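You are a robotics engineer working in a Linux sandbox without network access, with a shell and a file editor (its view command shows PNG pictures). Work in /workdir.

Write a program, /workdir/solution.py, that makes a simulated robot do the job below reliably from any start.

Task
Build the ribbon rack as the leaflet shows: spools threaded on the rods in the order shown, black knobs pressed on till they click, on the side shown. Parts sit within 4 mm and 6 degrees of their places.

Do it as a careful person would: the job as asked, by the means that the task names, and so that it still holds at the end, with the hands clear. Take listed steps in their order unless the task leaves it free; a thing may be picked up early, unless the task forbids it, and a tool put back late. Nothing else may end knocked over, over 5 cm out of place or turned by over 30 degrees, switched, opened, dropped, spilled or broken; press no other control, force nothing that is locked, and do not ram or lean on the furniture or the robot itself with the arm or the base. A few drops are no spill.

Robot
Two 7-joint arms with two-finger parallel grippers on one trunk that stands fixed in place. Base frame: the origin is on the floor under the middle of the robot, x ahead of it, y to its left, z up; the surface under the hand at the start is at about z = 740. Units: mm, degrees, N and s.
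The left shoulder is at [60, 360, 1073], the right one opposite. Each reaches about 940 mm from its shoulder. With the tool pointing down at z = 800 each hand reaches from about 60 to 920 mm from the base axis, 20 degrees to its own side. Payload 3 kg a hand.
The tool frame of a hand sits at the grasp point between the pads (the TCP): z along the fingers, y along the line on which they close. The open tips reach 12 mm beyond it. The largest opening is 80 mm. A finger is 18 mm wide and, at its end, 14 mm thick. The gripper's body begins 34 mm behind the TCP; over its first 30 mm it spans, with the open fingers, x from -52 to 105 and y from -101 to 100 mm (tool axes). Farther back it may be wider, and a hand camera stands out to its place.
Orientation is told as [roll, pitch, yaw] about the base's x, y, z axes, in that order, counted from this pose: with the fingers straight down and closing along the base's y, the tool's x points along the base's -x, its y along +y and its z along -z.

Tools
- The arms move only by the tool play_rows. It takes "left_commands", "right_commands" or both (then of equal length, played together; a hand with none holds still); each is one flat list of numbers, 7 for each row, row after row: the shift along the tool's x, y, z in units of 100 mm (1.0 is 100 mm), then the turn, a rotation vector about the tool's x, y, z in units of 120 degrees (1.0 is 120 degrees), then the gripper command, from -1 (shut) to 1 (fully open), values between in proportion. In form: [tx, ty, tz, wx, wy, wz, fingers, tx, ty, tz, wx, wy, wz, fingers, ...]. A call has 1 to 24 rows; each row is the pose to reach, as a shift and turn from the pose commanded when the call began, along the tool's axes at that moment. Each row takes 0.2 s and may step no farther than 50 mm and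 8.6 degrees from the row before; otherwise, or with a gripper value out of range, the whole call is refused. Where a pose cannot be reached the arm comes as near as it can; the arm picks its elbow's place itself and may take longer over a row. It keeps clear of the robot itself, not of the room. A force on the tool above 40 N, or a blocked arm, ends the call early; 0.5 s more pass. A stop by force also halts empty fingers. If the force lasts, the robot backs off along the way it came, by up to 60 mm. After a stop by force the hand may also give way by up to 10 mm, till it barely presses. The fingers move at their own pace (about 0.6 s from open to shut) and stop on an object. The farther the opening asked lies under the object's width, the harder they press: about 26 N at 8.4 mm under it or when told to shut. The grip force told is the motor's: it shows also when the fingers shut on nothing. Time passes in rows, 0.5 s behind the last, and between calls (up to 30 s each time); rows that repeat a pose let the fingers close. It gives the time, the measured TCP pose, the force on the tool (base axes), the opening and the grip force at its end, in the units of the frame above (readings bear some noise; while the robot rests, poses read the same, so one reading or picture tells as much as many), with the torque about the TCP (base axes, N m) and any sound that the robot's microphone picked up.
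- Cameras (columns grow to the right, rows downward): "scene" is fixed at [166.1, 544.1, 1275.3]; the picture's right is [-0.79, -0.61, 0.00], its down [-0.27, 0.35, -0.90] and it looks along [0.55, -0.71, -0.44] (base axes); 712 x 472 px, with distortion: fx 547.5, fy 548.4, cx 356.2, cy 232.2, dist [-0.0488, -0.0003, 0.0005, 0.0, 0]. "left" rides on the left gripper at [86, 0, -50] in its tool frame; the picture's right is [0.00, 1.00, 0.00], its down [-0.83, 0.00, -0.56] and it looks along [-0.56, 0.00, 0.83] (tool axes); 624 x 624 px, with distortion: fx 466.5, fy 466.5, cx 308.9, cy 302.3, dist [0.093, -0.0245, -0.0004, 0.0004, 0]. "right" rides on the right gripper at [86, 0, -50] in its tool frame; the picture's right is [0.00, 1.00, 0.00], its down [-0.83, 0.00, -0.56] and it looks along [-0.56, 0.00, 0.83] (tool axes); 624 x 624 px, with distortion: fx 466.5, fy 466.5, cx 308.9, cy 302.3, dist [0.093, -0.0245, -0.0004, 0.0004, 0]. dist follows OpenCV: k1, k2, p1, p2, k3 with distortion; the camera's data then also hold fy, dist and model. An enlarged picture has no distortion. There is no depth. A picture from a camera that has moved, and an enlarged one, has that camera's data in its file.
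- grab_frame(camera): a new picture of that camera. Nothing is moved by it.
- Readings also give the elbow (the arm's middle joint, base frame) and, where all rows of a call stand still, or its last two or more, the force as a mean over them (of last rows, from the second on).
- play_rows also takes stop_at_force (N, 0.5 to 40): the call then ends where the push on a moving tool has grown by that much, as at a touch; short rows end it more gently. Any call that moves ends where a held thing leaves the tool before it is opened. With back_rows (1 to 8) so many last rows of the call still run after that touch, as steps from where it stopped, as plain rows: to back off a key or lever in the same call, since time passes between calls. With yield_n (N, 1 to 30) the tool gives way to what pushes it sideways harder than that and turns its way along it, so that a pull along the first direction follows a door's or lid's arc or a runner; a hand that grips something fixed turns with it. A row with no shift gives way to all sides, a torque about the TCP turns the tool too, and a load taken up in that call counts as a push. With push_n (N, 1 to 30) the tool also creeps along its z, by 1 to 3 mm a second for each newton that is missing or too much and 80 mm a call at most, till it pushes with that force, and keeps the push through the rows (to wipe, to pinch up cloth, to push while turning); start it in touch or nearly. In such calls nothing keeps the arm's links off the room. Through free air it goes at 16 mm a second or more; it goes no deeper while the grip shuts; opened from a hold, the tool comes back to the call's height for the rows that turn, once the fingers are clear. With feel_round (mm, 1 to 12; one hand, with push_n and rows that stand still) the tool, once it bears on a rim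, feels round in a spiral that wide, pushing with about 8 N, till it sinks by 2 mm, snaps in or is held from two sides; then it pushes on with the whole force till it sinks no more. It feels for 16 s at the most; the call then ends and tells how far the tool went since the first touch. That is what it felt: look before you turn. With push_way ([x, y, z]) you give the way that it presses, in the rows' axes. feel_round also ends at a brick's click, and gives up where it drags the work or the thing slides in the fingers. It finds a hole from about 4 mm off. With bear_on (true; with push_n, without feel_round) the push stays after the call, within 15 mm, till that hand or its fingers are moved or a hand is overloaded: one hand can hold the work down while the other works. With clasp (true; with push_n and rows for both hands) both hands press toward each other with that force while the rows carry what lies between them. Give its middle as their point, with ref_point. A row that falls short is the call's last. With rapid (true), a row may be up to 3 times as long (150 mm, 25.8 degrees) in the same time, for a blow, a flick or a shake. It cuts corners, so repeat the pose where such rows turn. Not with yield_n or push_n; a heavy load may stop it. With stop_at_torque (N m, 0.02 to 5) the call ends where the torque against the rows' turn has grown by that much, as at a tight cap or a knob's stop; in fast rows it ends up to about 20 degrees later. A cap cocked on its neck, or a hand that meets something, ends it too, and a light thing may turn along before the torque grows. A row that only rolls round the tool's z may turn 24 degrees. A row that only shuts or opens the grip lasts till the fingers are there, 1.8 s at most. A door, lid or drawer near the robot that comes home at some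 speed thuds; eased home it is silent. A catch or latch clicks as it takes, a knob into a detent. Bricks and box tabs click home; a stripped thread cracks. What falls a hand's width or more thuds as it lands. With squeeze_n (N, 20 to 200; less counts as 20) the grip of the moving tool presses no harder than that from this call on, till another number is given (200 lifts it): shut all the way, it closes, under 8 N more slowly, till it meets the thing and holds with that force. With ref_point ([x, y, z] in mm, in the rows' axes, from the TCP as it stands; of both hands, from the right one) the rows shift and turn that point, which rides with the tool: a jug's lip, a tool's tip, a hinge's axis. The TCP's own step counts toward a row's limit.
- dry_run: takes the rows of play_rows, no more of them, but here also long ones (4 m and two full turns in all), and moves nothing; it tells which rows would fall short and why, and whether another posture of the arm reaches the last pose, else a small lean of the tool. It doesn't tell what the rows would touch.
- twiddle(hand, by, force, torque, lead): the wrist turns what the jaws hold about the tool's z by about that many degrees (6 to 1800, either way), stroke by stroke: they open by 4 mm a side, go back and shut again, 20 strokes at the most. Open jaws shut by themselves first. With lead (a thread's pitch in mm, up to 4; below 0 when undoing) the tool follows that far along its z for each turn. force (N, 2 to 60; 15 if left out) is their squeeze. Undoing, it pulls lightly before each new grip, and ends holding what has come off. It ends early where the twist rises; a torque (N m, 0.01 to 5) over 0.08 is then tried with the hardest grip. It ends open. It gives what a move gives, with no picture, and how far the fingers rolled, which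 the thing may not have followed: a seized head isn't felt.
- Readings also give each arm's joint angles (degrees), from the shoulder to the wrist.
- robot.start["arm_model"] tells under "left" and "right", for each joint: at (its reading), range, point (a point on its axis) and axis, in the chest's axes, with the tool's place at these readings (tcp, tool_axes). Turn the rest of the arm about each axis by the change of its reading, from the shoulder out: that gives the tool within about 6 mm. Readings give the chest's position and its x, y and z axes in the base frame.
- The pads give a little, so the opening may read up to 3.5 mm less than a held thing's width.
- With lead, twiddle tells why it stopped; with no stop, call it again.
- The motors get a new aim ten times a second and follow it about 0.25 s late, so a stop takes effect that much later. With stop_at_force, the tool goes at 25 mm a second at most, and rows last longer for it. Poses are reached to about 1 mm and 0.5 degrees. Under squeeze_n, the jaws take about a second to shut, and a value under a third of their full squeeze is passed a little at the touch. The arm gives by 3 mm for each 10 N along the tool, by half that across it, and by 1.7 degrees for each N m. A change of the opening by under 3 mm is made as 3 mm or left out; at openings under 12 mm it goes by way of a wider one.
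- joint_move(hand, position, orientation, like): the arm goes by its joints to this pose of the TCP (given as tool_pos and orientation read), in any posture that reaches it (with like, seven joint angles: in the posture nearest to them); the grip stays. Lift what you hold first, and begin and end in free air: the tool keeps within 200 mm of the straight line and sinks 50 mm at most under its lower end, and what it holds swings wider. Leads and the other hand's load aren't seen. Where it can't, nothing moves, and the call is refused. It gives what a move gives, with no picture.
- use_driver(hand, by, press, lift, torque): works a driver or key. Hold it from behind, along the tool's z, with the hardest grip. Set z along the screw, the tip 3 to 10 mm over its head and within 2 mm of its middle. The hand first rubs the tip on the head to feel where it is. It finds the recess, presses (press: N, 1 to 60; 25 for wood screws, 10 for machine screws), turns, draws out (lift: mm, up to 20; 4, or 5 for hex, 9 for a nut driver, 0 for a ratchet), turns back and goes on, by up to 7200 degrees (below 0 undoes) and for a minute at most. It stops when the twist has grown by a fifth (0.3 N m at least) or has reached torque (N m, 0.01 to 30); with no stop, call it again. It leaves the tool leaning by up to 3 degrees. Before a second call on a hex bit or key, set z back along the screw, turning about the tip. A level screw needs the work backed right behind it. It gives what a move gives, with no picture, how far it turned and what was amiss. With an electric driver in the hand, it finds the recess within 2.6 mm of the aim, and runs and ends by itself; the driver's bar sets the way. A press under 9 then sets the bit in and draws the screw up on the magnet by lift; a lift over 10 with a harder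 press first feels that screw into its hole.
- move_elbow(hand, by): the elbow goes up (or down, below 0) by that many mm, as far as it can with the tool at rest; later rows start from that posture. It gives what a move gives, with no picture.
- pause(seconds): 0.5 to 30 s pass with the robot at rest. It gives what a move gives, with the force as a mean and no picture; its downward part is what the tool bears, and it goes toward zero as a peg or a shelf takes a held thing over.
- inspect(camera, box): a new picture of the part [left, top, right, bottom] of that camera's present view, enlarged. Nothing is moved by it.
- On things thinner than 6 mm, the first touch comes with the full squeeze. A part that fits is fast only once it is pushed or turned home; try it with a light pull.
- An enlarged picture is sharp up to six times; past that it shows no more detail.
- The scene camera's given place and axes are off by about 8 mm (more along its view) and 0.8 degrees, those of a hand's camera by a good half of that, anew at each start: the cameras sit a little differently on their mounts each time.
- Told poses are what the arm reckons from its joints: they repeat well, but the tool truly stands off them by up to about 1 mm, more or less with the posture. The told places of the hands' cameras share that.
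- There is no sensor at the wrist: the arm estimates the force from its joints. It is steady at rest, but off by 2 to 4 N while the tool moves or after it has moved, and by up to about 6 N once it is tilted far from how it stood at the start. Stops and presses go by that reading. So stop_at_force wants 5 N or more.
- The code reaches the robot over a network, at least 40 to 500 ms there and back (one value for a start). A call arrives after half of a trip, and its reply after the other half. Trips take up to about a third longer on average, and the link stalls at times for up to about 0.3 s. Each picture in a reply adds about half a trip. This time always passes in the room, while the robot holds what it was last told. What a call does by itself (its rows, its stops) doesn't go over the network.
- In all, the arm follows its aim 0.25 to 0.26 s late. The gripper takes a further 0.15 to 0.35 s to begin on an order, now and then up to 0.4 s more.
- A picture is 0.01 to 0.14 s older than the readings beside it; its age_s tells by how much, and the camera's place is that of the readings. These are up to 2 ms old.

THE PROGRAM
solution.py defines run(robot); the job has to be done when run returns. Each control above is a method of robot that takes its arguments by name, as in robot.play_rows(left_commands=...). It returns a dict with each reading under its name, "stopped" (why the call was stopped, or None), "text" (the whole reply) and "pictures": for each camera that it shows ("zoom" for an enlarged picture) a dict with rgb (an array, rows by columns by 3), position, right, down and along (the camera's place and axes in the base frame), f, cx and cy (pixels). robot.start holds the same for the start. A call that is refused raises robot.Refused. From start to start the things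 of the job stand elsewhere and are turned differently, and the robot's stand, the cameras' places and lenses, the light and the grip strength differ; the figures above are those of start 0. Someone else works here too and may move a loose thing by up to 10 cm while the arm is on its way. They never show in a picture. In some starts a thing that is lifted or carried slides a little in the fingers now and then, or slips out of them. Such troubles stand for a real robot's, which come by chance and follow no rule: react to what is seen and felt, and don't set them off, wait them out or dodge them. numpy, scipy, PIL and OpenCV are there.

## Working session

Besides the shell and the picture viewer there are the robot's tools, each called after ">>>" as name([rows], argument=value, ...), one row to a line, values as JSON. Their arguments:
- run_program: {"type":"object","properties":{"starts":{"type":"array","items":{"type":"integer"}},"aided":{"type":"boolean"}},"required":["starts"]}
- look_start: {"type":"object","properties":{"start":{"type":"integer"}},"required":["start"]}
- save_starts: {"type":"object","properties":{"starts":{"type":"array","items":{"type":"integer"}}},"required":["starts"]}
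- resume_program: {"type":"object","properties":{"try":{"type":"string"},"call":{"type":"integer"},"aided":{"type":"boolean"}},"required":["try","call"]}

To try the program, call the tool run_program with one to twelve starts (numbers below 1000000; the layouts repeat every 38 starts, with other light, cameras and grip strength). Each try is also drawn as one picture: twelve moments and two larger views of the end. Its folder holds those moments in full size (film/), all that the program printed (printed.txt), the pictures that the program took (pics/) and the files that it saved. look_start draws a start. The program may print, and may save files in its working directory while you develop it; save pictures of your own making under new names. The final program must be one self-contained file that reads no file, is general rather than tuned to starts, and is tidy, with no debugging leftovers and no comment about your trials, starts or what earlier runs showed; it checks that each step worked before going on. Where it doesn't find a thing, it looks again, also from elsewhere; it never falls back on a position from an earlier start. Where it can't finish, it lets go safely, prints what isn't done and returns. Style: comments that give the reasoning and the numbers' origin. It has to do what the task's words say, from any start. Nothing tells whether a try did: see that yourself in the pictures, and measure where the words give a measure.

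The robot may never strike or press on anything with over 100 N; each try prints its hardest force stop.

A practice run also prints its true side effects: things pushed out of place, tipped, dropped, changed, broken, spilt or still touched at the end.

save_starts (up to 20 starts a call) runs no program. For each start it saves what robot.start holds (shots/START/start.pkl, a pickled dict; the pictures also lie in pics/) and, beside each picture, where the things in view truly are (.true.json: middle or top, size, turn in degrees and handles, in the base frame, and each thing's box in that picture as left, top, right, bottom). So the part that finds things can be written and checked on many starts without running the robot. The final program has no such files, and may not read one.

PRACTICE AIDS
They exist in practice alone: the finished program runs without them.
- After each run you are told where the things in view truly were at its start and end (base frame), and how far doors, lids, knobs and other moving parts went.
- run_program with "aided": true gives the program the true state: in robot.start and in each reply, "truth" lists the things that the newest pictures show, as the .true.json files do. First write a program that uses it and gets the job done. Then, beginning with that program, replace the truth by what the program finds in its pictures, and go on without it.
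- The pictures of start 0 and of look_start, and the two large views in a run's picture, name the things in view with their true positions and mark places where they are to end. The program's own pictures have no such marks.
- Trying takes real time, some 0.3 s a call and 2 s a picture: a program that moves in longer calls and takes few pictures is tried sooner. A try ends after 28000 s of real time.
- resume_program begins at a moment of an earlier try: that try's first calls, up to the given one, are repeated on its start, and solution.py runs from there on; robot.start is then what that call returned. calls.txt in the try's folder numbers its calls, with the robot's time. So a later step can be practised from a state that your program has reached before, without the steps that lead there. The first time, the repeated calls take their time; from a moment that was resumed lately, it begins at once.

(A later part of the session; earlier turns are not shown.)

```bash
cd /workdir && cat src/p4_vision.py src/p5_ways.py
```

```text
# --------------------------------------------------------------------------
# Seeing: a known shape is found by laying its edges on those of a picture
# --------------------------------------------------------------------------

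def loop(corners):
    return list(zip(corners, corners[1:] + corners[:1]))


def rectangle(xs, ys, z):
    return loop([(xs[0], ys[0], z), (xs[1], ys[0], z), (xs[1], ys[1], z), (xs[0], ys[1], z)])


def board(outline):
    """The edges of a board 12 thick that is sawn to this outline, midway on their bevels."""
    faces = [loop([(x, y, z) for x, z in outline]) for y in (-5.7, 5.7)]
    return faces[0] + faces[1] + [((x, -5.7, z), (x, 5.7, z)) for x, z in outline]


def circles(rings):
    """Short chords stand for circles; they are set out so that their middles lie on them."""
    lines = []
    for radius, z in rings:
        count = int(12 + 1.5 * radius)
        lines += loop(list(ring(radius / np.cos(np.pi / count), z, count)))
    return lines


def sampled(lines, spacing):
    """Points along the lines, and the lines' directions there."""
    points, directions = [], []
    for a, b in np.array(lines, float):
        count = max(int(np.linalg.norm(b - a) / spacing), 1)
        points.append(a + np.outer((np.arange(count) + 0.5) / count, b - a))
        directions.append(np.tile(unit(b - a), (count, 1)))
    return np.vstack(points), np.vstack(directions)


PROFILES = {'knob': KNOB_PROFILE[1:-1], 'rod': ROD_PROFILE[1:-1],
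            'spool': [(SPOOL_RADIUS, -10), (SPOOL_RADIUS, 10)],
            'loaded rod': (KNOB_PROFILE[1:-1] + [(SPOOL_RADIUS, z) for z in range(33, 134, 20)]
                           + [(r, LOADED_LENGTH - z) for r, z in KNOB_PROFILE[-2:0:-1]])}
EDGES = {
    'layout': sampled(rectangle(MAT_X, MAT_Y, 0)
                      + sum((rectangle((x - 24, x + 24), (y - 24, y + 24), 9) for x, y in HOLDERS), []) * 3
                      + sum((rectangle((-99, 99), (y - 17.3, y + 17.3), 12) for y in STANDS), [])
                      + [np.add(line, (0, y, 0)) for line in board(SIDE_OUTLINE) for y in STANDS], 8),
    'base': sampled(sum((rectangle((-102, 102), (-85, 85), z) for z in (0, BASE_TOP)), [])
                    + sum((rectangle((-90.5, 90.5), (y - 6.5, y + 6.5), BASE_TOP)
                           for y in (-SLOT_Y, SLOT_Y)), []), 4),
    'side': sampled(board([(90, 13), (-90, 13)] + SIDE_OUTLINE), 3),
    # Long straight edges are everywhere, so a rail's ends count threefold.
    'rail': sampled([line for line in board([(-80, 0), (80, 0), (80, 20), (-80, 20)])
                     for _ in range(3 if line[0][0] == line[1][0] else 1)], 3),
    'spool': sampled(circles((r, z) for r in SPOOL_RINGS for z in (-10, 10)), 9),
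    'knob': sampled(circles(PROFILES['knob']), 9),
    'rod': sampled(circles(PROFILES['rod']), 9),
    'loaded rod': sampled(circles(PROFILES['loaded rod']), 9),
}


def flanks(profile, eye):
    """The straight parts of a turned thing's outline, as seen from the eye (in its frame)."""
    lines = []
    for (r0, z0), (r1, z1) in zip(profile, profile[1:]):
        if abs(z1 - z0) > 4:
            grazing = (r0 + (r1 - r0) * (eye[2] - z0) / (z1 - z0)) / (np.hypot(*eye[:2]) + 1e-9)
            for sign in (1, -1):
                a = np.arctan2(eye[1], eye[0]) + sign * np.arccos(np.clip(grazing, -1, 1))
                lines.append([(r * np.cos(a), r * np.sin(a), z) for r, z in ((r0, z0), (r1, z1))])
    return sampled(lines, 2)


class View:
    """A picture from a hand's camera."""

    def __init__(self, arm, picture):
        self.arm, self.tool = arm, arm.tool
        self.f, self.centre = picture['f'], np.array([picture['cx'], picture['cy']])
        self.image = cv2.GaussianBlur(np.float32(picture['rgb']), (0, 0), 0.8)
        self.size = np.array(self.image.shape[1::-1])
        self.fingers = [Thing('finger', self.tool @ turn('z', a) @ shift(y=arm.gap / 2))
                        for a in (0, 180)]

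    @property
    def pose(self):
        return self.tool @ CAMERA @ twist(self.arm.mount)

    def project(self, points):
        local = carry(inv(self.pose), points)
        return local[..., :2] / np.maximum(local[..., 2:], 1e-3) * self.f + self.centre

    def colours(self, pixels, image=None):
        """The picture's colours at a table of pixel positions."""
        return cv2.remap(self.image if image is None else image, np.float32(pixels), None,
                         cv2.INTER_LINEAR, borderMode=cv2.BORDER_REPLICATE)

    def colour(self, points):
        """The median colour of some points in the room."""
        return np.median(self.colours(self.project(points)[None])[0], 0)

    def hidden(self, points, things, grow):
        """Which points lie behind one of the things."""
        eye, found = self.pose[:3, 3], np.zeros(len(points), bool)
        rays = unit(points - eye)
        for thing in things:
            back = inv(thing.at)
            for solid in thing.solids:
                miss = np.linalg.norm(np.cross(rays, carry(thing.at, solid.middle) - eye), axis=1)
                near = np.flatnonzero((miss < solid.radius + 3 * abs(grow)) & ~found)
                if len(near):
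                    found[near] = solid.blocks(carry(back, eye), carry(back, points[near]), grow)
        return found

    def shows(self, points, things=()):
        """Which points are in the picture and not behind the fingers or these things."""
        pixels = self.project(points)
        inside = ((pixels > 6) & (pixels < self.size - 7)).all(1)
        # Stop short of the points, so that what they rest on does not count as hiding them.
        short = points[inside] + 4 * unit(self.pose[:3, 3] - points[inside])
        inside[inside] = ~self.hidden(short, [*self.fingers, *things], 0.8)
        return inside


class Edges:
    """The edges of a thing that a view should show, and where the picture has them."""

    def __init__(self, view, thing, others):
        self.view, self.thing = view, thing
        eye = view.pose[:3, 3]
        points, directions = EDGES[thing.kind]
        if thing.kind in PROFILES:
            more = flanks(PROFILES[thing.kind], carry(inv(thing.at), eye))
            points, directions = np.vstack([points, more[0]]), np.vstack([directions, more[1]])
        world, along = carry(thing.at, points), directions @ thing.at[:3, :3].T
        rays = unit(world - eye)
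        across = np.cross(rays, along)
        keep = np.linalg.norm(across, axis=1) > 0.25           # not seen end-on
        keep &= ~view.hidden(world - rays, [thing], -0.45 if thing.kind in ('side', 'rail') else -0.15)
        if thing.kind == 'knob':       # black on black: only its outline can be seen
            beside = [view.hidden(world + 50 * rays + side * unit(across), [thing], 0)
                      for side in (1, -1)]
            keep &= ~(beside[0] & beside[1])
        self.share = keep.sum()
        keep &= view.shows(world, [other for other in others if other is not thing])
        self.share = keep.sum() / max(self.share, 1)           # how much of it is in view
        self.points = points[keep]
        step = unit(view.project(world + 0.1 * along) - view.project(world))[keep]
        self.normals = step[:, ::-1] * [1, -1]
        for rider in others:           # what is built on the base helps to place it
            if rider.carrier is thing and thing.kind == 'base':
                more = Edges(view, rider, others)
                self.points = np.vstack([self.points, carry(rider.place, more.points)])
                self.normals = np.vstack([self.normals, more.normals])
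        self.found = self.pixels
        self.weights = np.zeros(len(self.points))

    @property
    def pixels(self):
        return self.view.project(carry(self.thing.at, self.points))

    @property
    def misses(self):
        """How far the picture's edges lie from the thing's, in pixels."""
        return ((self.found - self.pixels) * self.normals).sum(1)

    def rates(self, frame):
        """Pixels that each edge moves per mm or degree that the thing moves in this frame."""
        camera, world = self.view.pose, carry(self.thing.at, self.points)
        local = carry(inv(camera), world)
        slope = (self.normals * local[:, :2]).sum(1) / local[:, 2]
        pull = np.c_[self.normals, -slope] * self.view.f / local[:, 2:] @ camera[:3, :3].T
        return np.c_[pull @ frame[:3, :3],
                     np.radians(np.cross(world - frame[:3, 3], pull)) @ frame[:3, :3]]

    def contrast(self, reach):
        """Across each edge, pixel by pixel: the step in colour as a share of the brightness."""
        lines = self.pixels[:, None] + self.normals[:, None] * np.arange(-reach - 1, reach + 2)[:, None]
        along = self.normals[:, None, ::-1] * [1.5, -1.5]
        left, middle, right = (self.view.colours(lines + k * along) for k in (-1, 0, 1))
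        mean = (left + middle + right) / 3
        step = np.linalg.norm(mean[:, 2:] - mean[:, :-2], axis=2)
        step -= 0.5 * np.linalg.norm(left - right, axis=2)[:, 1:-1]     # an edge that runs another way
        return np.maximum(step, 0) / (mean.mean((1, 2))[:, None] + 40)

    def match(self, reach):
        """Pair each edge with the picture's nearest strong one."""
        steps = self.contrast(reach + 1)
        before, here, after = steps[:, :-2], steps[:, 1:-1], steps[:, 2:]
        offsets = np.arange(-reach, reach + 1)
        merit = np.sqrt(here) * np.exp(-(offsets / reach) ** 2) * (here >= before) * (here > after)
        best = np.arange(len(steps)), merit.argmax(1)
        fine = (after - before)[best] / (2 * np.maximum(2 * here - before - after, 1e-6)[best])
        self.found = self.pixels + self.normals * (offsets[best[1]] + np.clip(fine, -0.5, 0.5))[:, None]
        self.weights = (merit[best] > 0) * np.clip((here[best] - 0.03) / 0.07, 0, 1)

    @property
    def support(self):
        """The share of the edges that the picture bears out, to 0.6 mm or a pixel and a bit."""
        if len(self.points) < 12:
            return 0.0
        pixels_per_mm = self.view.f / np.linalg.norm(self.thing.middle - self.view.pose[:3, 3])
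        return np.mean(self.weights * (np.abs(self.misses) < max(1.2, 0.6 * pixels_per_mm)))


class Guess:
    """Where a thing is thought to be, give or take (x, y, z, and turns about them).

    The spread counts along the given frame's axes; by default along the thing's own, about
    its middle.
    """

    def __init__(self, thing, spread, frame=None):
        self.thing, self.spread = thing, np.array(spread, float)
        self.frame = pose(thing.at[:3, :3], thing.middle) if frame is None else frame
        self.relative = inv(self.frame) @ thing.at
        self.change = np.zeros(6)

    @property
    def moved_frame(self):
        return shift(*(self.frame[:3, :3] @ self.change[:3])) @ self.frame

    def move(self, by):
        self.change = self.change + by
        self.thing.at = self.frame @ twist(self.change) @ self.relative


MOUNT_SPREAD = np.array([5, 5, 5, 0.6, 0.6, 0.6])      # as the robot's description gives it


def adjust(guesses, matches, arm=None):
    """Least squares: move the things, and the arm's camera if given, onto the matched edges."""
    spread = np.concatenate([guess.spread for guess in guesses] + [MOUNT_SPREAD] * (arm is not None))
    columns = {guess.thing: 6 * i for i, guess in enumerate(guesses)}
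    for _ in range(4 if arm is None else 12):
        state = np.concatenate([g.change for g in guesses] + ([arm.mount] if arm else []))
        normal, right = np.diag(spread ** -2.0), -state / spread ** 2
        for edges in matches:
            at = columns[edges.thing]
            rates = np.zeros((len(edges.points), len(spread)))
            rates[:, at:at + 6] = edges.rates(guesses[at // 6].moved_frame)
            if arm:
                rates[:, -6:] = -edges.rates(edges.view.pose)
            misses = edges.misses
            # Stray edges count little; neighbouring points err alike, hence 1.5 pixels.
            scale = max(0.5, 1.5 * np.median(np.abs(misses)))
            weighted = rates.T * edges.weights / (1 + (misses / scale) ** 2) / 1.5 ** 2
            normal, right = normal + weighted @ rates, right + weighted @ misses
        step = np.linalg.solve(normal, right)
        for i, guess in enumerate(guesses):
            guess.move(step[6 * i:6 * i + 6])
        if arm:
            arm.mount = arm.mount + step[-6:]


def search(guess, edges):
    """Try random moves within the guess's spread, ever more finely around the best."""
    rates = edges.rates(guess.moved_frame)
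    blur = np.sqrt(((rates * guess.spread) ** 2).sum(1).mean())
    reach = int(min(3 * blur + 4, 150))
    steps = edges.contrast(reach)
    steps = np.float32(steps / (steps + 0.15))
    moves, width = np.zeros((1, 6)), guess.spread
    random = np.random.default_rng(0)
    while blur > 1:
        blur /= 2.5
        soft = cv2.GaussianBlur(steps, (0, 1), max(blur / 3, 0.5))
        moves = np.vstack([moves, moves[random.integers(len(moves), size=2500)]
                           + random.normal(size=(2500, 6)) * width])
        at = np.clip(np.rint(moves @ rates.T) + reach, 0, 2 * reach).astype(int)
        merit = soft[np.arange(len(soft)), at].mean(1) - 0.004 * ((moves / guess.spread) ** 2).sum(1)
        moves, width = moves[np.argsort(-merit)[:40]], width / 2.5
    guess.move(moves[0])


def fit(thing, view, others, spread, frame=None):
    """Move the thing to where the view shows it, and return its matched edges."""
    guess = Guess(thing, spread, frame)
    for reach in (None, 5, 3, 2):
        edges = Edges(view, thing, others)
        if len(edges.points) < 12:
            break
        if reach is None:
            search(guess, edges)
        else:
            edges.match(reach)
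            adjust([guess], [edges])
    return edges


class Plan:
    """A view redrawn from above at one level, over the part of the bench that it shows."""
    CELL = 1.5

    def __init__(self, view, level, known=()):
        eye = view.pose[:3, 3]
        coarse = np.stack(np.meshgrid(np.arange(400, 940, 3.0), np.arange(-640, 560, 3.0), [level],
                                      indexing='ij'), -1)[:, :, 0]
        # What is known already is left out, down to the mat.
        deep = eye + (coarse - eye) * (eye[2] - MAT_Z) / (eye[2] - level)
        clear = view.shows(deep.reshape(-1, 3), known).reshape(coarse.shape[:2])
        left, top, width, height = cv2.boundingRect(cv2.dilate(np.uint8(clear), np.ones((21, 21))))
        part = slice(top, top + max(height, 1)), slice(left, left + max(width, 1))
        self.clear = clear[part].repeat(2, 0).repeat(2, 1)
        cells = np.dstack([*np.indices(self.clear.shape), np.zeros(self.clear.shape)])
        self.points = coarse[top, left] + self.CELL * cells
        pixels_per_cell = self.CELL * view.f / abs(eye[2] - level)
        self.image = view.colours(view.project(self.points),
                                  cv2.GaussianBlur(view.image, (0, 0), 0.3 * pixels_per_cell))

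    def likely_places(self, kind, top, yaws, count):
        """Where the edges of a thing's upper face, at this height in its frame, fit best.

        An edge is written as a complex number with twice its direction, so that a plain
        correlation rewards edges that run the right way and punishes those across.
        """
        shade = np.log(self.image + 25)
        slope = cv2.Sobel(shade, cv2.CV_32F, 0, 1) + 1j * cv2.Sobel(shade, cv2.CV_32F, 1, 0)
        field = -(slope ** 2).sum(2)
        field *= self.clear / (np.abs(field) + 0.25)
        field = cv2.GaussianBlur(np.float32(np.dstack([field.real, field.imag])), (0, 0), 0.8)
        points, directions = EDGES[kind]
        upper = np.abs(points[:, 2] - top) < (7 if kind == 'layout' else 0.1)
        half = int(np.hypot(*points[:, :2].T).max() / self.CELL) + 2
        merits = []
        for yaw in yaws:
            R = turn('z', yaw)
            at = np.rint(carry(R, points[upper])[:, :2] / self.CELL).astype(int) + half
            way = (carry(R, directions[upper])[:, :2] @ [1, 1j]) ** 2
            pattern = np.zeros((2 * half + 1, 2 * half + 1, 2), np.float32)
            np.add.at(pattern, tuple(at.T), np.c_[way.real, way.imag] / upper.sum())
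            merits.append(sum(cv2.filter2D(field[..., k], -1, pattern[..., k],
                                           borderType=cv2.BORDER_CONSTANT) for k in (0, 1)))
        merit, turns = np.max(merits, 0), np.argmax(merits, 0)
        peaks = np.argwhere((merit == cv2.dilate(merit, np.ones((13, 13)))) & (merit > 0.05))
        peaks = sorted(map(tuple, peaks), key=lambda peak: -merit[peak])[:count]
        return [flat_pose(*(self.points[peak] - [0, 0, top]), yaws[turns[peak]]) for peak in peaks]

    def dark_spots(self):
        """The middles of dark patches that are wide enough for a knob, the widest first."""
        brightness = self.image.max(2)
        dark = np.uint8(self.clear & (brightness < 0.55 * np.median(brightness)))
        width = cv2.GaussianBlur(cv2.distanceTransform(dark, cv2.DIST_L2, 3), (0, 0), 2) * self.CELL
        spots = []
        while width.max() > 4:
            peak = np.unravel_index(width.argmax(), width.shape)
            spots.append(self.points[peak])
            width[np.linalg.norm(self.points - spots[-1], axis=2) < 26] = 0
        return spots


# --------------------------------------------------------------------------
# Ways through the room
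# --------------------------------------------------------------------------

# Roughly how far the hand travels per degree of each joint.
JOINT_LEVERS = np.array([14, 14, 10, 10, 6, 6, 3])
TRAVEL_GAP = 18.0      # the gap kept on the way, where the way's ends have that much


def camera_pose(target, distance, yaw, slant):
    """The tool's pose that has the camera look at the target, slant degrees off straight down."""
    T = hand_pose((0, 0, 0), yaw, slant - 34.2)
    return shift(*(target - carry(T @ CAMERA, (0, 0, distance)))) @ T


class Ways:
    """Knows what stands where, and takes the arms past it."""

    def __init__(self, robot):
        self.robot = robot
        self.arms = [Arm(robot, 'left'), Arm(robot, 'right')]
        self.parts = []
        # Till the mat is seen, keep clear of the room wherever the robot may stand in it.
        self.furniture = [Thing(kind, flat_pose(725, y, MAT_Z, 0))
                          for y in (-150, 70) for kind in ('room', 'unseen')]
        self.random = np.random.default_rng(0)

    def things(self, *but):
        return [thing for thing in self.furniture + self.parts
                if thing not in but and not any(thing is arm.held for arm in self.arms)]

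    def other(self, arm):
        return self.arms[arm is self.arms[0]]

    def arm_gap(self, arm, joints, things, other_joints=None):
        """The arm's gap to the things, to the trunk and to the other arm."""
        _, centres, radii = arm.balls(joints)
        other = self.other(arm)
        _, its_centres, its_radii = other.balls(other.joints if other_joints is None else other_joints)
        between = np.linalg.norm(centres[:, None] - its_centres, axis=2) - radii[:, None] - its_radii
        links, hand = slice(0, -HAND_BALLS), slice(-HAND_BALLS, None)
        return min(clearance(centres[links], radii[links], things), between.min(),
                   (centres[hand, 0] - radii[hand]).min() - TRUNK_FRONT)

    def gap_at(self, arm, joints, things):
        """The gap around the arm, its hand and what that holds."""
        tool = arm.links(joints)[0]
        gap = min(self.arm_gap(arm, joints, things), hand_clearance(tool, arm.gap, things))
        if arm.held:
            gap = min(gap, clearance(carry(tool @ arm.in_hand, SKINS[arm.held.kind]), 0, things))
        return gap

    def is_free(self, arm, start, goal, things, margin):
        """Is the way free along which the joints turn evenly from one posture to the other?"""
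        length, done = np.abs(goal - start) @ JOINT_LEVERS, 0.0
        while done < length:
            gap = self.gap_at(arm, start + (goal - start) * done / length, things)
            if gap < margin:
                return False
            done += gap - margin + 10
        return True

    def route(self, arm, goal):
        """Postures that lead to the goal: directly, over the top, or by random detours."""
        things, start = self.things(), arm.joints
        margin = min(TRAVEL_GAP, *(self.gap_at(arm, q, things) - 3 for q in (start, goal)))
        if self.is_free(arm, start, goal, things, margin):
            return [goal]

        def lifts(joints):
            tool = arm.links(joints)[0]
            moved = (arm.follow(joints, shift(-back, 0, up) @ tool)
                     for back, up in ((0, 60), (30, 130), (60, 200), (120, 120), (140, 250)))
            return [q for q in moved if q is not None]

        stops = [start, goal] + lifts(start) + lifts(goal) + lifts((start + goal) / 2)
        known = {}
        for _ in range(8):
            stops = stops[:2] + [q for q in stops[2:] if arm.within_limits(q)
                                 and self.gap_at(arm, q, things) > margin]
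            lengths = np.abs(np.array(stops)[:, None] - stops) @ JOINT_LEVERS + 150
            while True:      # check only those stretches that the shortest way would use
                before = dijkstra(lengths, indices=1, return_predecessors=True)[1]
                if before[0] < 0:
                    break
                way = [0]
                while way[-1] != 1:
                    way.append(before[way[-1]])
                for i, j in zip(way, way[1:]):
                    if (i, j) not in known:
                        known[i, j] = known[j, i] = self.is_free(arm, stops[i], stops[j], things, margin)
                    if not known[i, j]:
                        lengths[i, j] = lengths[j, i] = np.inf
                        break
                else:
                    return [stops[i] for i in way[1:]]
            mixes = self.random.dirichlet([1, 1, 1], 12) @ [start, goal, arm.parked]
            stops += list(mixes + self.random.normal(0, 12, mixes.shape))
        raise Trouble(f'no free way for the {arm.side} arm')

    def travel(self, arm, goal):
        """Take the arm to a posture."""
        for stop in self.route(arm, goal):
            start = arm.joints
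            # In short stretches joint_move has no cause to leave the way that was checked.
            count = int(np.abs(stop - start) @ JOINT_LEVERS / 1500) + 1
            for k in range(1, count + 1):
                joints = start + (stop - start) * k / count
                if np.abs(joints - arm.joints).max() > 0.5 and not arm.swing(joints):
                    self.creep(arm, joints)

    def creep(self, arm, goal):
        """Trace a way by straight rows; joint_move refuses some ends near the edge of reach."""
        start, things = arm.joints, self.things()
        count = int(np.abs(goal - start) @ JOINT_LEVERS / 250) + 1
        for k in range(1, count + 1):
            tool = arm.links(start + (goal - start) * k / count)[0]
            joints = arm.follow(arm.joints, tool)
            if joints is None or self.gap_at(arm, joints, things) < 2:
                raise Trouble(f'the {arm.side} arm finds no way on')
            arm.glide(tool, step=25)

    def get_clear(self, arm):
        """Draw the hand back, or lift what it holds, if it is close to something."""
        things = self.things()
        best, way = min(self.gap_at(arm, arm.joints, things), 12), None
        for length in (15, 30, 50, 75):
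            lifted = raised(arm.tool, length)
            for goal in [lifted] if arm.held else [arm.tool @ shift(z=-length), lifted]:
                joints = arm.follow(arm.joints, goal)
                gap = -np.inf if joints is None else min(self.gap_at(arm, joints, things), 12)
                if gap > best:
                    best, way = gap, goal
        if way is not None:
            arm.play(way, step=15, stop_at_force=20)

    def free_posture(self, arm, tool):
        """A posture for this pose that touches nothing and is near the present one, or None."""
        things = self.things()
        for joints in arm.choices(tool, arm.joints):
            if self.gap_at(arm, joints, things) > 10:
                return joints
        return None

    def go_to(self, arm, poses):
        """Go to the first of these poses that can be reached.  Tells whether there was one."""
        self.park(self.other(arm))
        for tool in poses:
            joints = self.free_posture(arm, tool)
            if joints is not None:
                self.travel(arm, joints)
                return True
        return False

    def park(self, arm):
        if np.abs(arm.joints - arm.parked).max() > 10:
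            self.travel(arm, arm.parked)
```

```bash
cd /workdir && cat src/p6_stock.py
```

```text
# --------------------------------------------------------------------------
# Keeping track of the parts
# --------------------------------------------------------------------------

KIT = {'base': 1, 'spool': 10, 'rail': 2, 'knob': 2}       # the parts that lie about loose
# A label's colour over that of the card around it, which takes the light and the cast out.
LABELS = {'red': (0.88, 0.27, 0.36), 'orange': (1.07, 0.74, 0.47), 'yellow': (1.10, 1.14, 0.65),
          'green': (0.36, 0.83, 0.56), 'teal': (0.30, 0.93, 1.19), 'blue': (0.28, 0.46, 1.21),
          'purple': (0.52, 0.31, 1.09), 'pink': (1.11, 0.87, 1.35), 'white': (1.16, 1.34, 1.77),
          'black': (0.20, 0.22, 0.28)}
# How far from where it was seen a part may be taken up again, as x, y, z and turns about them.
# Spools and knobs may lean over the mat's edge.
SPREADS = {'base': (4, 4, 0.7, 0.2, 0.2, 2), 'rail': (9, 4, 1, 1, 1, 2),
           'spool': (4, 4, 2, 6, 6, 0.01), 'knob': (3, 3, 3, 4, 12, 0.01),
           'side': (2, 2, 1, 1, 0.3, 0.5), 'rod': (2, 2, 1, 1.5, 1.5, 0.01),
           'loaded rod': (3, 3, 3, 2, 2, 2), 'layout': (4, 4, 4, 0.4, 0.4, 1)}
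# The share of edges borne out: a part in plain view has over 0.8, a look-alike up to 0.65.
SURE, LIKELY = 0.72, 0.55


def label_colour(view, spool):
    """The name of the colour on the face that the view shows."""
    face = 10 * np.sign(carry(inv(spool.at), view.pose[:3, 3])[2])
    points = [carry(spool.at, ring(radius, face, 48)) for radius in (17, 25.4)]
    shown = view.shows(points[0]) & view.shows(points[1])
    if not shown.any():
        return None
    label, card = (view.colours(view.project(p[shown])[None])[0] for p in points)
    ratio = np.median((label + 5) / (card + 5), 0)
    log('    ratio', ratio)  #DBG
    return min(LABELS, key=lambda name: np.linalg.norm(np.log(ratio / LABELS[name])))


def looks_right(edges, least):
    """Are the edges there, and has the thing the colour of its kind?"""
    view, thing = edges.view, edges.thing
    if edges.support < least:
        return False
    shade = np.median(view.colours(edges.pixels[None] * 0.7 + edges.pixels.mean(0) * 0.3)[0], 0)
    if thing.kind == 'knob':
        return shade.max() < 0.6 * np.median(view.image)
    if thing.kind == 'rail':
        # Wooden, and unlike a strip of the bench it does not run on beyond its ends.
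        top = view.colour(carry(thing.at, [(x, 0, 20) for x in range(-70, 71, 10)]))
        ends = [carry(thing.at, [(end * 72, 0, 20), (end * 90, 0, 20)]) for end in (1, -1)]
        steps = [np.log((view.colour(end[:1]) + 10) / (view.colour(end[1:]) + 10))
                 for end in ends if view.shows(end).all()]
        return top[0] > 1.05 * top[2] and all(np.linalg.norm(step) > 0.15 for step in steps)
    return True


def lying_knob(middle, yaw):
    """The flange is a little smaller than the head, so the axis dips toward it."""
    dip = np.radians(2.5)
    axis = np.cos(np.radians(yaw)), np.sin(np.radians(yaw)), -dip
    return axis_pose(middle, axis) @ shift(z=-KNOB_LENGTH / 2)


class Stock(Ways):
    """Finds the parts and keeps their places up to date."""

    def __init__(self, robot):
        super().__init__(robot)
        self.mat = None
        self.built_in = dict.fromkeys(KIT, 0)      # parts that went into a loaded rod

    def named(self, name):
        return [part for part in self.parts if part.name == name]

    def of_kind(self, kind):
        return [part for part in self.parts if part.kind == kind]

    def in_the_way(self):
        """What may hide something from a camera."""
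        return self.parts + [thing for thing in self.furniture if thing.kind in ('stand', 'holder')]

    def level_at(self, point):
        """The height of the mat, or of the bench beside it."""
        x, y, _ = carry(inv(self.mat.at), point)
        return MAT_Z if MAT_X[0] < x < MAT_X[1] and MAT_Y[0] < y < MAT_Y[1] else BENCH_Z

    def rest(self, edges, others):
        """One view tells height poorly, so a loose part that nearly lies flat is taken to."""
        part = edges.thing
        if part.kind not in KIT or part.carrier:
            return edges
        x, y, _ = part.middle
        level, up = self.level_at(part.middle), part.at[:3, 2]
        if part.kind == 'knob' and abs(up[2]) < 0.7:
            flat = lying_knob((x, y, level + 11.7), heading(up))
        elif part.kind == 'knob':
            flat = axis_pose((x, y, level + KNOB_LENGTH * (up[2] < 0)), Z_AXIS * up[2])
        else:
            flat = flat_pose(x, y, level + 10 * (part.kind == 'spool'), heading(part.at[:3, 0]))
        twin = Thing(part.kind, flat)
        if (angle_between(up, flat[:3, 2]) > (12 if part.kind == 'knob' else 5)
                or abs(twin.middle[2] - part.middle[2]) > 6):
            return edges
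        rested = fit(twin, edges.view, [other for other in others if other is not part],
                     (3, 3, 0.25, 0.15, 0.15, 3), shift(*twin.middle))
        if rested.support < edges.support - 0.2:
            return edges
        part.at, rested.thing = twin.at, part
        return rested

    def spot(self, view, kind):
        """Parts of this kind that the view shows and that are not known yet, as matched edges."""
        known = self.in_the_way()
        if kind == 'spool':
            guesses = [[T] for T in Plan(view, MAT_Z + 20).likely_places(kind, 10, [0], 12)]
        elif kind == 'knob':
            guesses = []
            for spot in Plan(view, MAT_Z + 10, known).dark_spots():
                x, y, _ = carry(inv(self.mat.at), spot)
                if BENCH_FRONT - 10 < x < MAT_X[1] and abs(y) < MAT_Y[1] + 30 and len(guesses) < 8:
                    p = [*spot[:2], self.level_at(spot)]
                    guesses.append([raised(lying_knob(p, yaw), 12) for yaw in range(0, 360, 30)]
                                   + [shift(*p), raised(shift(*p), KNOB_LENGTH) @ turn('x', 180)])
        else:
            top = BASE_TOP if kind == 'base' else 20
            plan = Plan(view, MAT_Z + top, known)
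            guesses = [[T] for T in plan.likely_places(kind, top, np.arange(-90, 90, 2.5), 6)]
        found = []
        for poses in guesses:
            if self.is_taken(Thing(kind, poses[0]), found):
                continue
            edges = self.rest(max((fit(Thing(kind, T), view, known, SPREADS[kind]) for T in poses),
                                  key=lambda edges: edges.support), known)
            log('   spot', kind, edges.thing.middle.round(1), 'support', round(edges.support, 2), 'share', round(edges.share, 2), looks_right(edges, SURE))  #DBG
            if edges.share > 0.6 and looks_right(edges, SURE) and not self.is_taken(edges.thing, found):
                found.append(edges)
        return found

    def is_taken(self, thing, found):
        """Would the thing lie in another, or off the bench?"""
        others = self.in_the_way() + [edges.thing for edges in found]
        x, y, _ = carry(inv(self.mat.at), thing.middle)
        return (not (BENCH_FRONT - 15 < x < 190 and abs(y) < 560)
                or clearance(thing.middle[None], 0, others) < 3)

    def confirm(self, part, view, spread=None, frame=None):
        """Refit a part: True if it is there, False if it is gone, None if the view cannot tell."""
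        before = part.at
        edges = fit(part, view, self.in_the_way(), spread or SPREADS[part.kind], frame)
        edges = self.rest(edges, self.in_the_way())
        there = looks_right(edges, LIKELY) and (part.kind != 'spool' or label_colour(view, part) == part.name)
        log('   confirm', part.name, 'support', round(edges.support, 2), 'share', round(edges.share, 2), there, 'moved', untwist(inv(before) @ part.at).round(1), 'at', part.middle.round(1))  #DBG
        if not there or len(edges.points) < 30:
            part.at = before
            return False if edges.share > 0.6 else None
        return True

    def take_stock(self, view, *but):
        """Strike off the loose parts that are gone from their places, and add those that are new."""
        for part in list(self.parts):
            if part.kind in KIT and not part.carrier and part in self.things(*but):
                if Edges(view, part, self.in_the_way()).share > 0.8 and not self.confirm(part, view):
                    self.parts.remove(part)
        for kind in KIT:
            if self.missing(kind):
                for edges in self.spot(view, kind)[:self.missing(kind)]:
                    if kind == 'spool':
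                        edges.thing.name = label_colour(view, edges.thing)
                        if self.named(edges.thing.name):
                            continue
                    self.parts.append(edges.thing)
                    log('   found', edges.thing.name, edges.thing.middle.round(1), round(heading(edges.thing.at[:3, 2 if kind == 'knob' else 0]), 1))  #DBG

    def missing(self, kind):
        return KIT[kind] - len(self.of_kind(kind)) - self.built_in[kind]

    # ---- the first look round

    def find_mat(self, view):
        """Place the mat by its edges, holders and stands, and with it the room."""
        places = Plan(view, MAT_Z + 6).likely_places('layout', 6, np.arange(-5, 5.5, 1), 4)
        fits = [fit(Thing('layout', T), view, [], SPREADS['layout']) for T in places]
        best = max(fits, key=lambda edges: edges.support * min(edges.share, 0.4), default=None)
        log('   mat', np.round([(e.support, e.share) for e in fits], 2).tolist())  #DBG
        if best is None or best.support < 0.5 or best.share < 0.25:
            return False
        M = flat_pose(*best.thing.at[:2, 3], MAT_Z, heading(best.thing.at[:3, 0]))
        self.mat = Thing('mat', M)
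        self.furniture = ([self.mat] + [Thing(kind, M) for kind in ('bench', 'room', 'cloths')]
                          + [Thing('stand', M @ shift(y=y)) for y in STANDS]
                          + [Thing('holder', M @ shift(x, y)) for x, y in HOLDERS])
        self.parts = ([Thing('side', M @ shift(y=y)) for y in STANDS]
                      + [Thing('rod', M @ shift(x, y)) for x, y in HOLDERS])
        for arm in self.arms:
            arm.parked = arm.posture_over(M[1, 3] + 420 * arm.outward)
        return True

    def calibrate(self, arm, views):
        """Find how the camera sits on the hand: each spool must lie at one place in all views."""
        spools, matches = [], []
        for view in views:
            for edges in self.spot(view, 'spool'):
                name = edges.thing.name = label_colour(view, edges.thing)
                same = [spool for spool in spools if spool.name == name
                        and np.linalg.norm(spool.middle - edges.thing.middle) < 25]
                spools += [] if same else [edges.thing]
                # Keep the matched points where they are on the spool as it was first seen.
                edges.thing = (same or [edges.thing])[0]
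                matches.append(edges)
        for _ in range(2):
            guesses = []
            for spool in spools:
                flat = angle_between(spool.at[:3, 2], Z_AXIS) < 3
                if flat:
                    spool.at = shift(*spool.middle[:2], MAT_Z + 10)
                guesses.append(Guess(spool, (9, 9, 0.5, 0.3, 0.3, 0.01) if flat else (9, 9, 5, 5, 5, 0.01)))
            adjust(guesses, matches, arm)
            log('  calibrated', arm.side, arm.mount, [round(float(np.median(np.abs(e.misses))), 2) for e in matches])  #DBG
            # A spool that was moved between two views does not fit, and is left out.
            matches = [edges for edges in matches if np.median(np.abs(edges.misses)) < 1]
        return len(matches) - len({edges.thing for edges in matches}) >= 4

    def viewpoints(self, arm):
        """Poses that show the middle of the mat, and the arm's own half from several sides."""
        side = arm.outward
        return [[camera_pose(carry(self.mat.at, (x - back, side * y, 0)), distance, side * yaw, slant)
                 for back in (0, 30, 60)]
                for x, y, distance, yaw, slant in ((-135, 20, 390, 0, 20), (-80, 270, 350, 0, 24),
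                                                   (-70, 270, 330, -50, 30), (-70, 270, 320, 60, 30),
                                                   (-100, 280, 230, 20, 20))]

    def first_look(self):
        """Find the mat, set up both cameras and take stock."""
        left, right = self.arms
        for arm, x, y in ((left, 640, -40), (right, 640, -40), (left, 660, 60), (right, 660, -140)):
            if self.go_to(arm, [camera_pose(np.array([x, y, MAT_Z]), 410, 0, 20)]):
                if self.find_mat(arm.look()):
                    break
        else:
            raise Trouble('the mat with the kit is nowhere to be seen')
        views = {}
        for arm in (arm, self.other(arm)):
            views[arm] = [arm.look() for poses in self.viewpoints(arm) if self.go_to(arm, poses)]
            if not self.calibrate(arm, views[arm]):
                raise Trouble(f'the {arm.side} camera sees too few spools to be set up')
        self.find_mat(views[arm][0])
        for pair in itertools.zip_longest(views[left], views[right]):
            for view in filter(None, pair):
                self.take_stock(view)

    def view_of(self, point, distance, yaws, first):
        """A picture of a point from aslant, along one of these headings, by either arm."""
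        poses = [camera_pose(point, distance, yaw, slant) for slant in (45, 35) for yaw in yaws]
        for arm in (first, self.other(first)):
            if not arm.held and self.go_to(arm, poses):
                return arm.look()
        raise Trouble('no camera gets a view of the work')

    def look_round(self, kind, first=None):
        """Look over the whole mat again, till no part of this kind is missing."""
        for arm in sorted(self.arms, key=lambda arm: arm is not first):
            for poses in self.viewpoints(arm):
                if self.missing(kind) and self.go_to(arm, poses):
                    self.take_stock(arm.look())
```

```bash
cd /workdir && cat src/p7_handling.py
```

```text
# --------------------------------------------------------------------------
# Picking up and putting down
# --------------------------------------------------------------------------

HOVER = 75.0        # this far back from a grip, the camera looks right at it
CLOSE = 40.0        # and from here the fingertips are still above the parts that lie flat
LIFT = 35.0         # clears a stand, a holder and the parts that lie flat
TOUCH = 10.0        # N; well over what the arm's force reading errs by while it moves
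TRIES = 6
AWKWARD = 7.5       # a grip's cost; plain ones cost under 4, those at the edge of reach up to 7
WIDTHS = {'side': 12, 'rail': 12, 'spool': 56, 'knob': 24, 'loaded rod': 56}

# tool: the hand's pose in the part's frame.  Grips of one family leave the same ways of
# putting the part down.
Grip = namedtuple('Grip', 'cost tool opening family')
# Postures at a part: drawn back along the fingers, and lifted straight up.
Station = namedtuple('Station', 'cost back above')


def blend(start, goal, share):
    return start @ twist(share * untwist(inv(start) @ goal))


class Handling(Stock):
    """Chooses grips, and carries parts without losing track of how they lie in the fingers."""

    def hand_gap(self, part, tool, opening, ends):
        """The hand's least gap to other things, up to 15 mm, on straight ways from a grip."""
        rest = [thing for thing in self.things(part) if thing.kind not in ('mat', 'bench')]
        gap = 15.0
        for share, end in itertools.product((0, 0.2, 0.4, 0.7, 1), ends):
            if gap > 0:
                gap = min(gap, hand_clearance(blend(tool, end, share), opening, rest))
        return gap

    def station(self, arm, part, at, grip, rise):
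        """Can the arm grip the part at this pose, coming along the fingers, and lift it?"""
        tool, things = at @ grip.tool, self.things(part)
        ends = tool @ shift(z=-HOVER), raised(tool, rise)
        ground = [thing for thing in things if thing.kind in ('mat', 'bench')]
        if hand_clearance(tool, grip.opening, ground + [Thing(part.kind, at)]) < 1.2:
            return None
        postures = list(arm.choices(tool, arm.joints, 3))
        gap = self.hand_gap(part, tool, grip.opening, ends) if postures else 0
        for joints in postures if gap > 2 else ():
            way = [arm.follow(joints, end) for end in ends]
            if all(q is not None and self.arm_gap(arm, q, things, self.other(arm).parked) > 8
                   for q in [joints] + way):
                cost = np.mean([arm.awkwardness(q) for q in [joints] + way]) + 3 * (1 - gap / 15) ** 2
                return Station(cost, *way)
        return None

    def best_place(self, arm, part, grip, places, rise):
        """The easiest of the places (cost, pose) for a part so held, as (cost, pose, station)."""
        best = (np.inf, None, None)
        for cost, at in sorted(places, key=lambda place: place[0]):
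            if cost > best[0] - 0.3:
                break
            station = self.station(arm, part, at, grip, rise)
            if station and cost + station.cost < best[0]:
                best = (cost + station.cost, at, station)
        return best

    def best_grip(self, part, grips, places, rise, arms=None):
        """The easiest way to take the part to one of the places, as (cost, arm, grip, station)."""
        best, placing = (np.inf, None, None, None), {}
        for grip in sorted(grips, key=lambda grip: grip.cost):
            for arm in arms or self.arms:
                cost = grip.cost + placing.get((arm, grip.family), 0)
                station = cost < best[0] - 0.3 and self.station(arm, part, part.at, grip, LIFT)
                if station:
                    if (arm, grip.family) not in placing:
                        placing[arm, grip.family] = self.best_place(arm, part, grip, places, rise)[0]
                    cost = grip.cost + station.cost + placing[arm, grip.family]
                    if cost < best[0]:
                        best = (cost, arm, grip, station)
        return best

    def pick(self, part, arm, grip, station):
        """Take the part and lift it."""
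        log('pick', part.name, arm.side, 'grip', grip.family, untwist(grip.tool).round(), grip.opening, 't', arm.reading['t'])  #DBG
        self.park(self.other(arm))
        if abs(arm.gap - grip.opening) > 3:
            arm.set_fingers(grip.opening)
        self.travel(arm, station.back)
        # Someone may move things at any time, so look on arrival and again just short of the part.
        for back in (CLOSE, 0):
            view, planned = arm.look(), part.at @ grip.tool
            if not self.confirm(part, view):
                self.lose(part)
                self.take_stock(view)
                raise Trouble(f'the {part.name} is not where it was')
            self.take_stock(view, part)
            # A fit is free to turn a round thing about its axis, but the grip must not follow.
            tool = part.at @ grip.tool
            if (np.abs(untwist(inv(planned) @ tool)).max() > 10
                    or self.hand_gap(part, tool, grip.opening, [tool @ shift(z=-HOVER)]) < 0.5):
                raise Trouble(f'the {part.name} does not lie as it seemed to')
            if arm.play(tool @ shift(z=-back), step=25, stop_at_force=TOUCH, rest=1):
                arm.glide(tool @ shift(z=-HOVER))
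                raise Trouble(f'the fingers met something on their way to the {part.name}')
        arm.in_hand = inv(arm.tool) @ part.at
        arm.set_fingers(0)
        # The pads give, so the opening reads up to 3.5 mm under the width.
        if not -4.5 < arm.gap - grip_width(part, arm.in_hand) < 1.5:
            arm.set_fingers(grip.opening)
            arm.glide(tool @ shift(z=-HOVER), step=15)
            raise Trouble(f'the fingers did not shut squarely on the {part.name}')
        arm.held, arm.grip, arm.held_gap = part, grip, arm.gap
        arm.glide(raised(arm.tool, LIFT), step=12)
        self.check_hold(arm, arm.look())

    def fetch(self, name, grips, places, rise):
        """Get a loose part of this name into a hand that can take it to one of the places."""
        for arm in self.arms:
            if arm.held:
                return arm
        kind = 'spool' if name in LABELS else name
        if kind in KIT and not self.loose(name):
            self.look_round(kind)
        for last in (False, False, True):
            options = [(*self.best_grip(part, grips(part), places, rise), part)
                       for part in self.loose(name)]
            if not options:
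                raise Trouble(f'no {name} is to be seen')
            options.sort(key=lambda option: option[0])
            cost, arm, grip, station, part = options[0]
            log('costs', [round(o[0], 2) for o in options])  #DBG

            def worth(other):
                return self.best_grip(other, grips(other), places, rise)[0]

            # An awkward grip is a risk too, so lay the part better first if that helps much.
            if last or cost < AWKWARD or kind not in KIT or not any(
                    self.move_aside(option[-1], worth, cost - 3) for option in options):
                break
        if arm is None:
            raise OutOfReach(f'no grip takes the {name} to its place')
        self.pick(part, arm, grip, station)
        return arm

    def free_places(self, part, keep_out=()):
        """Where the part could lie on the mat, as (cost, pose), roomy places first."""
        around = [thing for thing in self.things(part) if thing.kind not in ('mat', 'bench')]
        skin, places = SKINS[part.kind][::3], []
        for x, y in itertools.product(range(-205, 60, 26), range(-338, 339, 26)):
            p = carry(self.mat.at, (x, y, 0))
            if clearance(p[None] + [0, 0, 10], 0, [*around, *keep_out]) < 25:
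                continue
            for yaw in {'spool': (0,), 'rail': range(0, 180, 30), 'knob': range(0, 360, 45)}[part.kind]:
                at = (lying_knob(p + [0, 0, 11.7], yaw) if part.kind == 'knob'
                      else flat_pose(*p, yaw) @ shift(z=10 * (part.kind == 'spool')))
                points = carry(at, skin)
                gap = clearance(points, 0, [*around, *keep_out], 50)
                if gap > 10 and all(self.level_at(points[i]) == MAT_Z for i in
                                    (*points[:, :2].argmin(0), *points[:, :2].argmax(0))):
                    places.append((4 * (1 - gap / 50) + np.linalg.norm(p - part.middle) / 300, at))
        return sorted(places, key=lambda place: place[0])

    def move_aside(self, part, worth=None, limit=np.inf, keep_out=()):
        """Lay the part down elsewhere, if that brings its worth (a cost) under the limit."""
        before, places = part.at, []
        for cost, at in self.free_places(part, keep_out)[:60]:
            part.at = at
            later = worth(part) if worth else 0
            if later < limit:
                places.append((cost + later, at))
            if len(places) == 12:
                break
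        part.at = before
        cost, arm, grip, station = self.best_grip(part, GRIPS[part.kind](part), places, LIFT)
        log('aside', part.name, len(places), round(cost, 2))  #DBG
        if arm is None:
            return False
        self.pick(part, arm, grip, station)
        self.put_down(arm, places)
        return True

    def put_down(self, arm, places):
        part, at = arm.held, self.bring(arm, places, LIFT)
        view = arm.look()
        self.check_hold(arm, view)
        self.take_stock(view)
        if not self.station(arm, part, at, arm.grip._replace(tool=inv(arm.in_hand)), LIFT):
            raise Trouble(f'the place for the {part.name} is no longer free')
        self.hold_at(arm, raised(at, 10), step=15, stop_at_force=TOUCH)
        self.hold_at(arm, raised(at, -1.5), step=3, stop_at_force=TOUCH)
        self.let_go(arm)
        if not self.confirm(part, arm.look()):
            self.lose(part)

    def hold_at(self, arm, at, **options):
        """Move the held part to this pose; tells whether it met something on the way."""
        return arm.play(at @ inv(arm.in_hand), rest=1, **options)

    def loose(self, name):
        return [part for part in self.named(name) if not part.carrier]

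    def recover(self):
        """Get the hands clear after trouble, and give up the place of a part that fell."""
        for arm in self.arms:
            if arm.held and arm.gap < arm.held_gap - 5:
                self.lose(arm.held)
                arm.held = None
            self.get_clear(arm)

    def persist(self, step, *args):
        """Repeat a step, which checks its own result, till it is done."""
        for _ in range(TRIES):
            try:
                return step(*args)
            except Trouble as trouble:
                print(f'Trying again: {trouble}.')
                log('TROUBLE', trouble)  #DBG
                last = trouble
            self.recover()
        raise last

    def lose(self, part):
        if part.kind in KIT and part in self.parts:
            self.parts.remove(part)

    def check_hold(self, arm, view):
        """See how the part lies in the fingers now; it may have slid or turned on the pads."""
        part = arm.held
        before = view.tool @ arm.in_hand
        # The pads leave a part free to slide along the tool's x and z, and to turn about its y.
        spreads, frame = ((2, 0.7, 2, 0.5, 2, 0.5), (7, 0.7, 7, 1, 12, 1)), view.tool
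        if part.kind == 'rail':      # seen lengthwise, it shows neither its height nor its pitch
            spreads, frame = ((4, 0.7, 0.02, 0.3, 0.02, 0.5),), before
        for spread in spreads:
            part.at = before
            edges = fit(part, view, [], spread, frame)
            log('   hold', part.name, 'support', round(edges.support, 2), 'share', round(edges.share, 2), 'moved', untwist(inv(view.tool) @ part.at @ inv(arm.in_hand)).round(2))  #DBG
            if edges.support > 0.5:
                arm.in_hand = inv(view.tool) @ part.at
                return
        part.at = before

    def bring(self, arm, places, rise):
        """Carry the held part to above the easiest of the places, and return that place."""
        grip = arm.grip._replace(tool=inv(arm.in_hand))
        _, at, station = self.best_place(arm, arm.held, grip, places, rise)
        if station is None:
            raise Trouble(f'as it lies in the fingers, the {arm.held.name} cannot reach its place')
        self.travel(arm, station.above)
        return at

    def let_go(self, arm):
        """Open the fingers as far as they were for the grip, and draw them back."""
        arm.held.at = arm.tool @ arm.in_hand
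        arm.held = None
        arm.set_fingers(arm.grip.opening)
        arm.glide(arm.tool @ shift(z=-HOVER), step=15)


def grip_width(part, in_hand):
    """How wide the part is between the pads; a knob may be held by its two ends."""
    return KNOB_LENGTH if part.kind == 'knob' and abs(in_hand[1, 2]) > 0.7 else WIDTHS[part.kind]


def side_grips(_):
    # Over the side's centre of gravity, on solid wood, with the palm clear of its tall end.
    return [Grip(abs(lean) / 15, hand_pose((13, 0, 93), 0, lean), 34, lean)
            for lean in (0, 10, 20, -10, -20, -30)]


def rail_grips(_):
    """Best taken toward its end under the camera, which then shows whether it has slid.

    The fingertips stay 2 mm above the mat.  The other grips only serve to get a rail out of
    a tight place: by its top edge beside a stand, near an end, or with the hand keeled over.
    """
    grips = []
    for x, lean, keel, (opening, tips) in itertools.product(
            (-12, 0, -28, 15, 30, -50, 50, -68, 68), (0, 14, 26, -15, -30, -42), (0, 12, -12),
            ((28, 2), (20, 2), (24, 14.2))):
        makeshift = (tips > 2) + (keel != 0) + (abs(x) > 30)
        cost = abs(lean) / 20 + abs(x + 12) / 20 + 3 * (x > 0) + (opening < 26) + AWKWARD * makeshift
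        height = tips + tip_depth(lean) + abs(keel) / 12 * (1.5 + opening / 10)
        if not (keel and lean not in (0, -30)):
            grips += [Grip(cost, turn('z', yaw) @ shift(z=height) @ turn('x', keel)
                           @ hand_pose((x, 0, 0), 0, lean), opening, (x, lean, keel, yaw * abs(keel)))
                      for yaw in (0, 180)]
    return grips


def spool_grips(_):
    return [Grip(abs(lean) / 25 + (opening < 70), hand_pose((0, 0, tip_depth(lean) - 7.5), yaw, lean), opening, lean)
            for yaw in range(0, 360, 15) for lean in (0, 12, 22, -15, -30) for opening in (74, 65)]


def knob_grips(knob):
    """Across the head, from any angle to the knob's axis; round that axis, from above."""
    upright = axis_pose((0, 0, 0), knob.at[:3, 2])
    spins = [inv(pose(knob.at[:3, :3])) @ upright @ turn('z', 90 + spin)
             for spin in (range(0, 360, 30) if abs(knob.at[2, 2]) > 0.7 else (0, 180))]
    return [Grip(abs(abs(angle) - 50) / 40 + (angle < 0) + (opening < 36),
                 spin @ shift(z=8) @ turn('y', -angle) @ shift(z=-6.5), opening, angle)
            for spin in spins for angle in range(-170, 181, 10) for opening in (40, 32)]


def rod_grips(_):
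    """By the knob's head, aslant, with the fingertips short of where the rack's side will be."""
    return [Grip(abs(angle - 55) / 20, hand_pose((0, 0, LOADED_LENGTH - 13 + tip_depth(angle)), yaw, 0)
                 @ shift(x=3) @ turn('y', -angle), 38, angle)
            for yaw in range(0, 360, 15) for angle in (35, 45, 55, 62)]


GRIPS = {'side': side_grips, 'rail': rail_grips, 'spool': spool_grips, 'knob': knob_grips,
         'loaded rod': rod_grips}


def tip_depth(lean):
    """How far the fingertips' lowest corner lies under the TCP."""
    return 12 * np.cos(np.radians(lean)) + 9 * abs(np.sin(np.radians(lean)))
```

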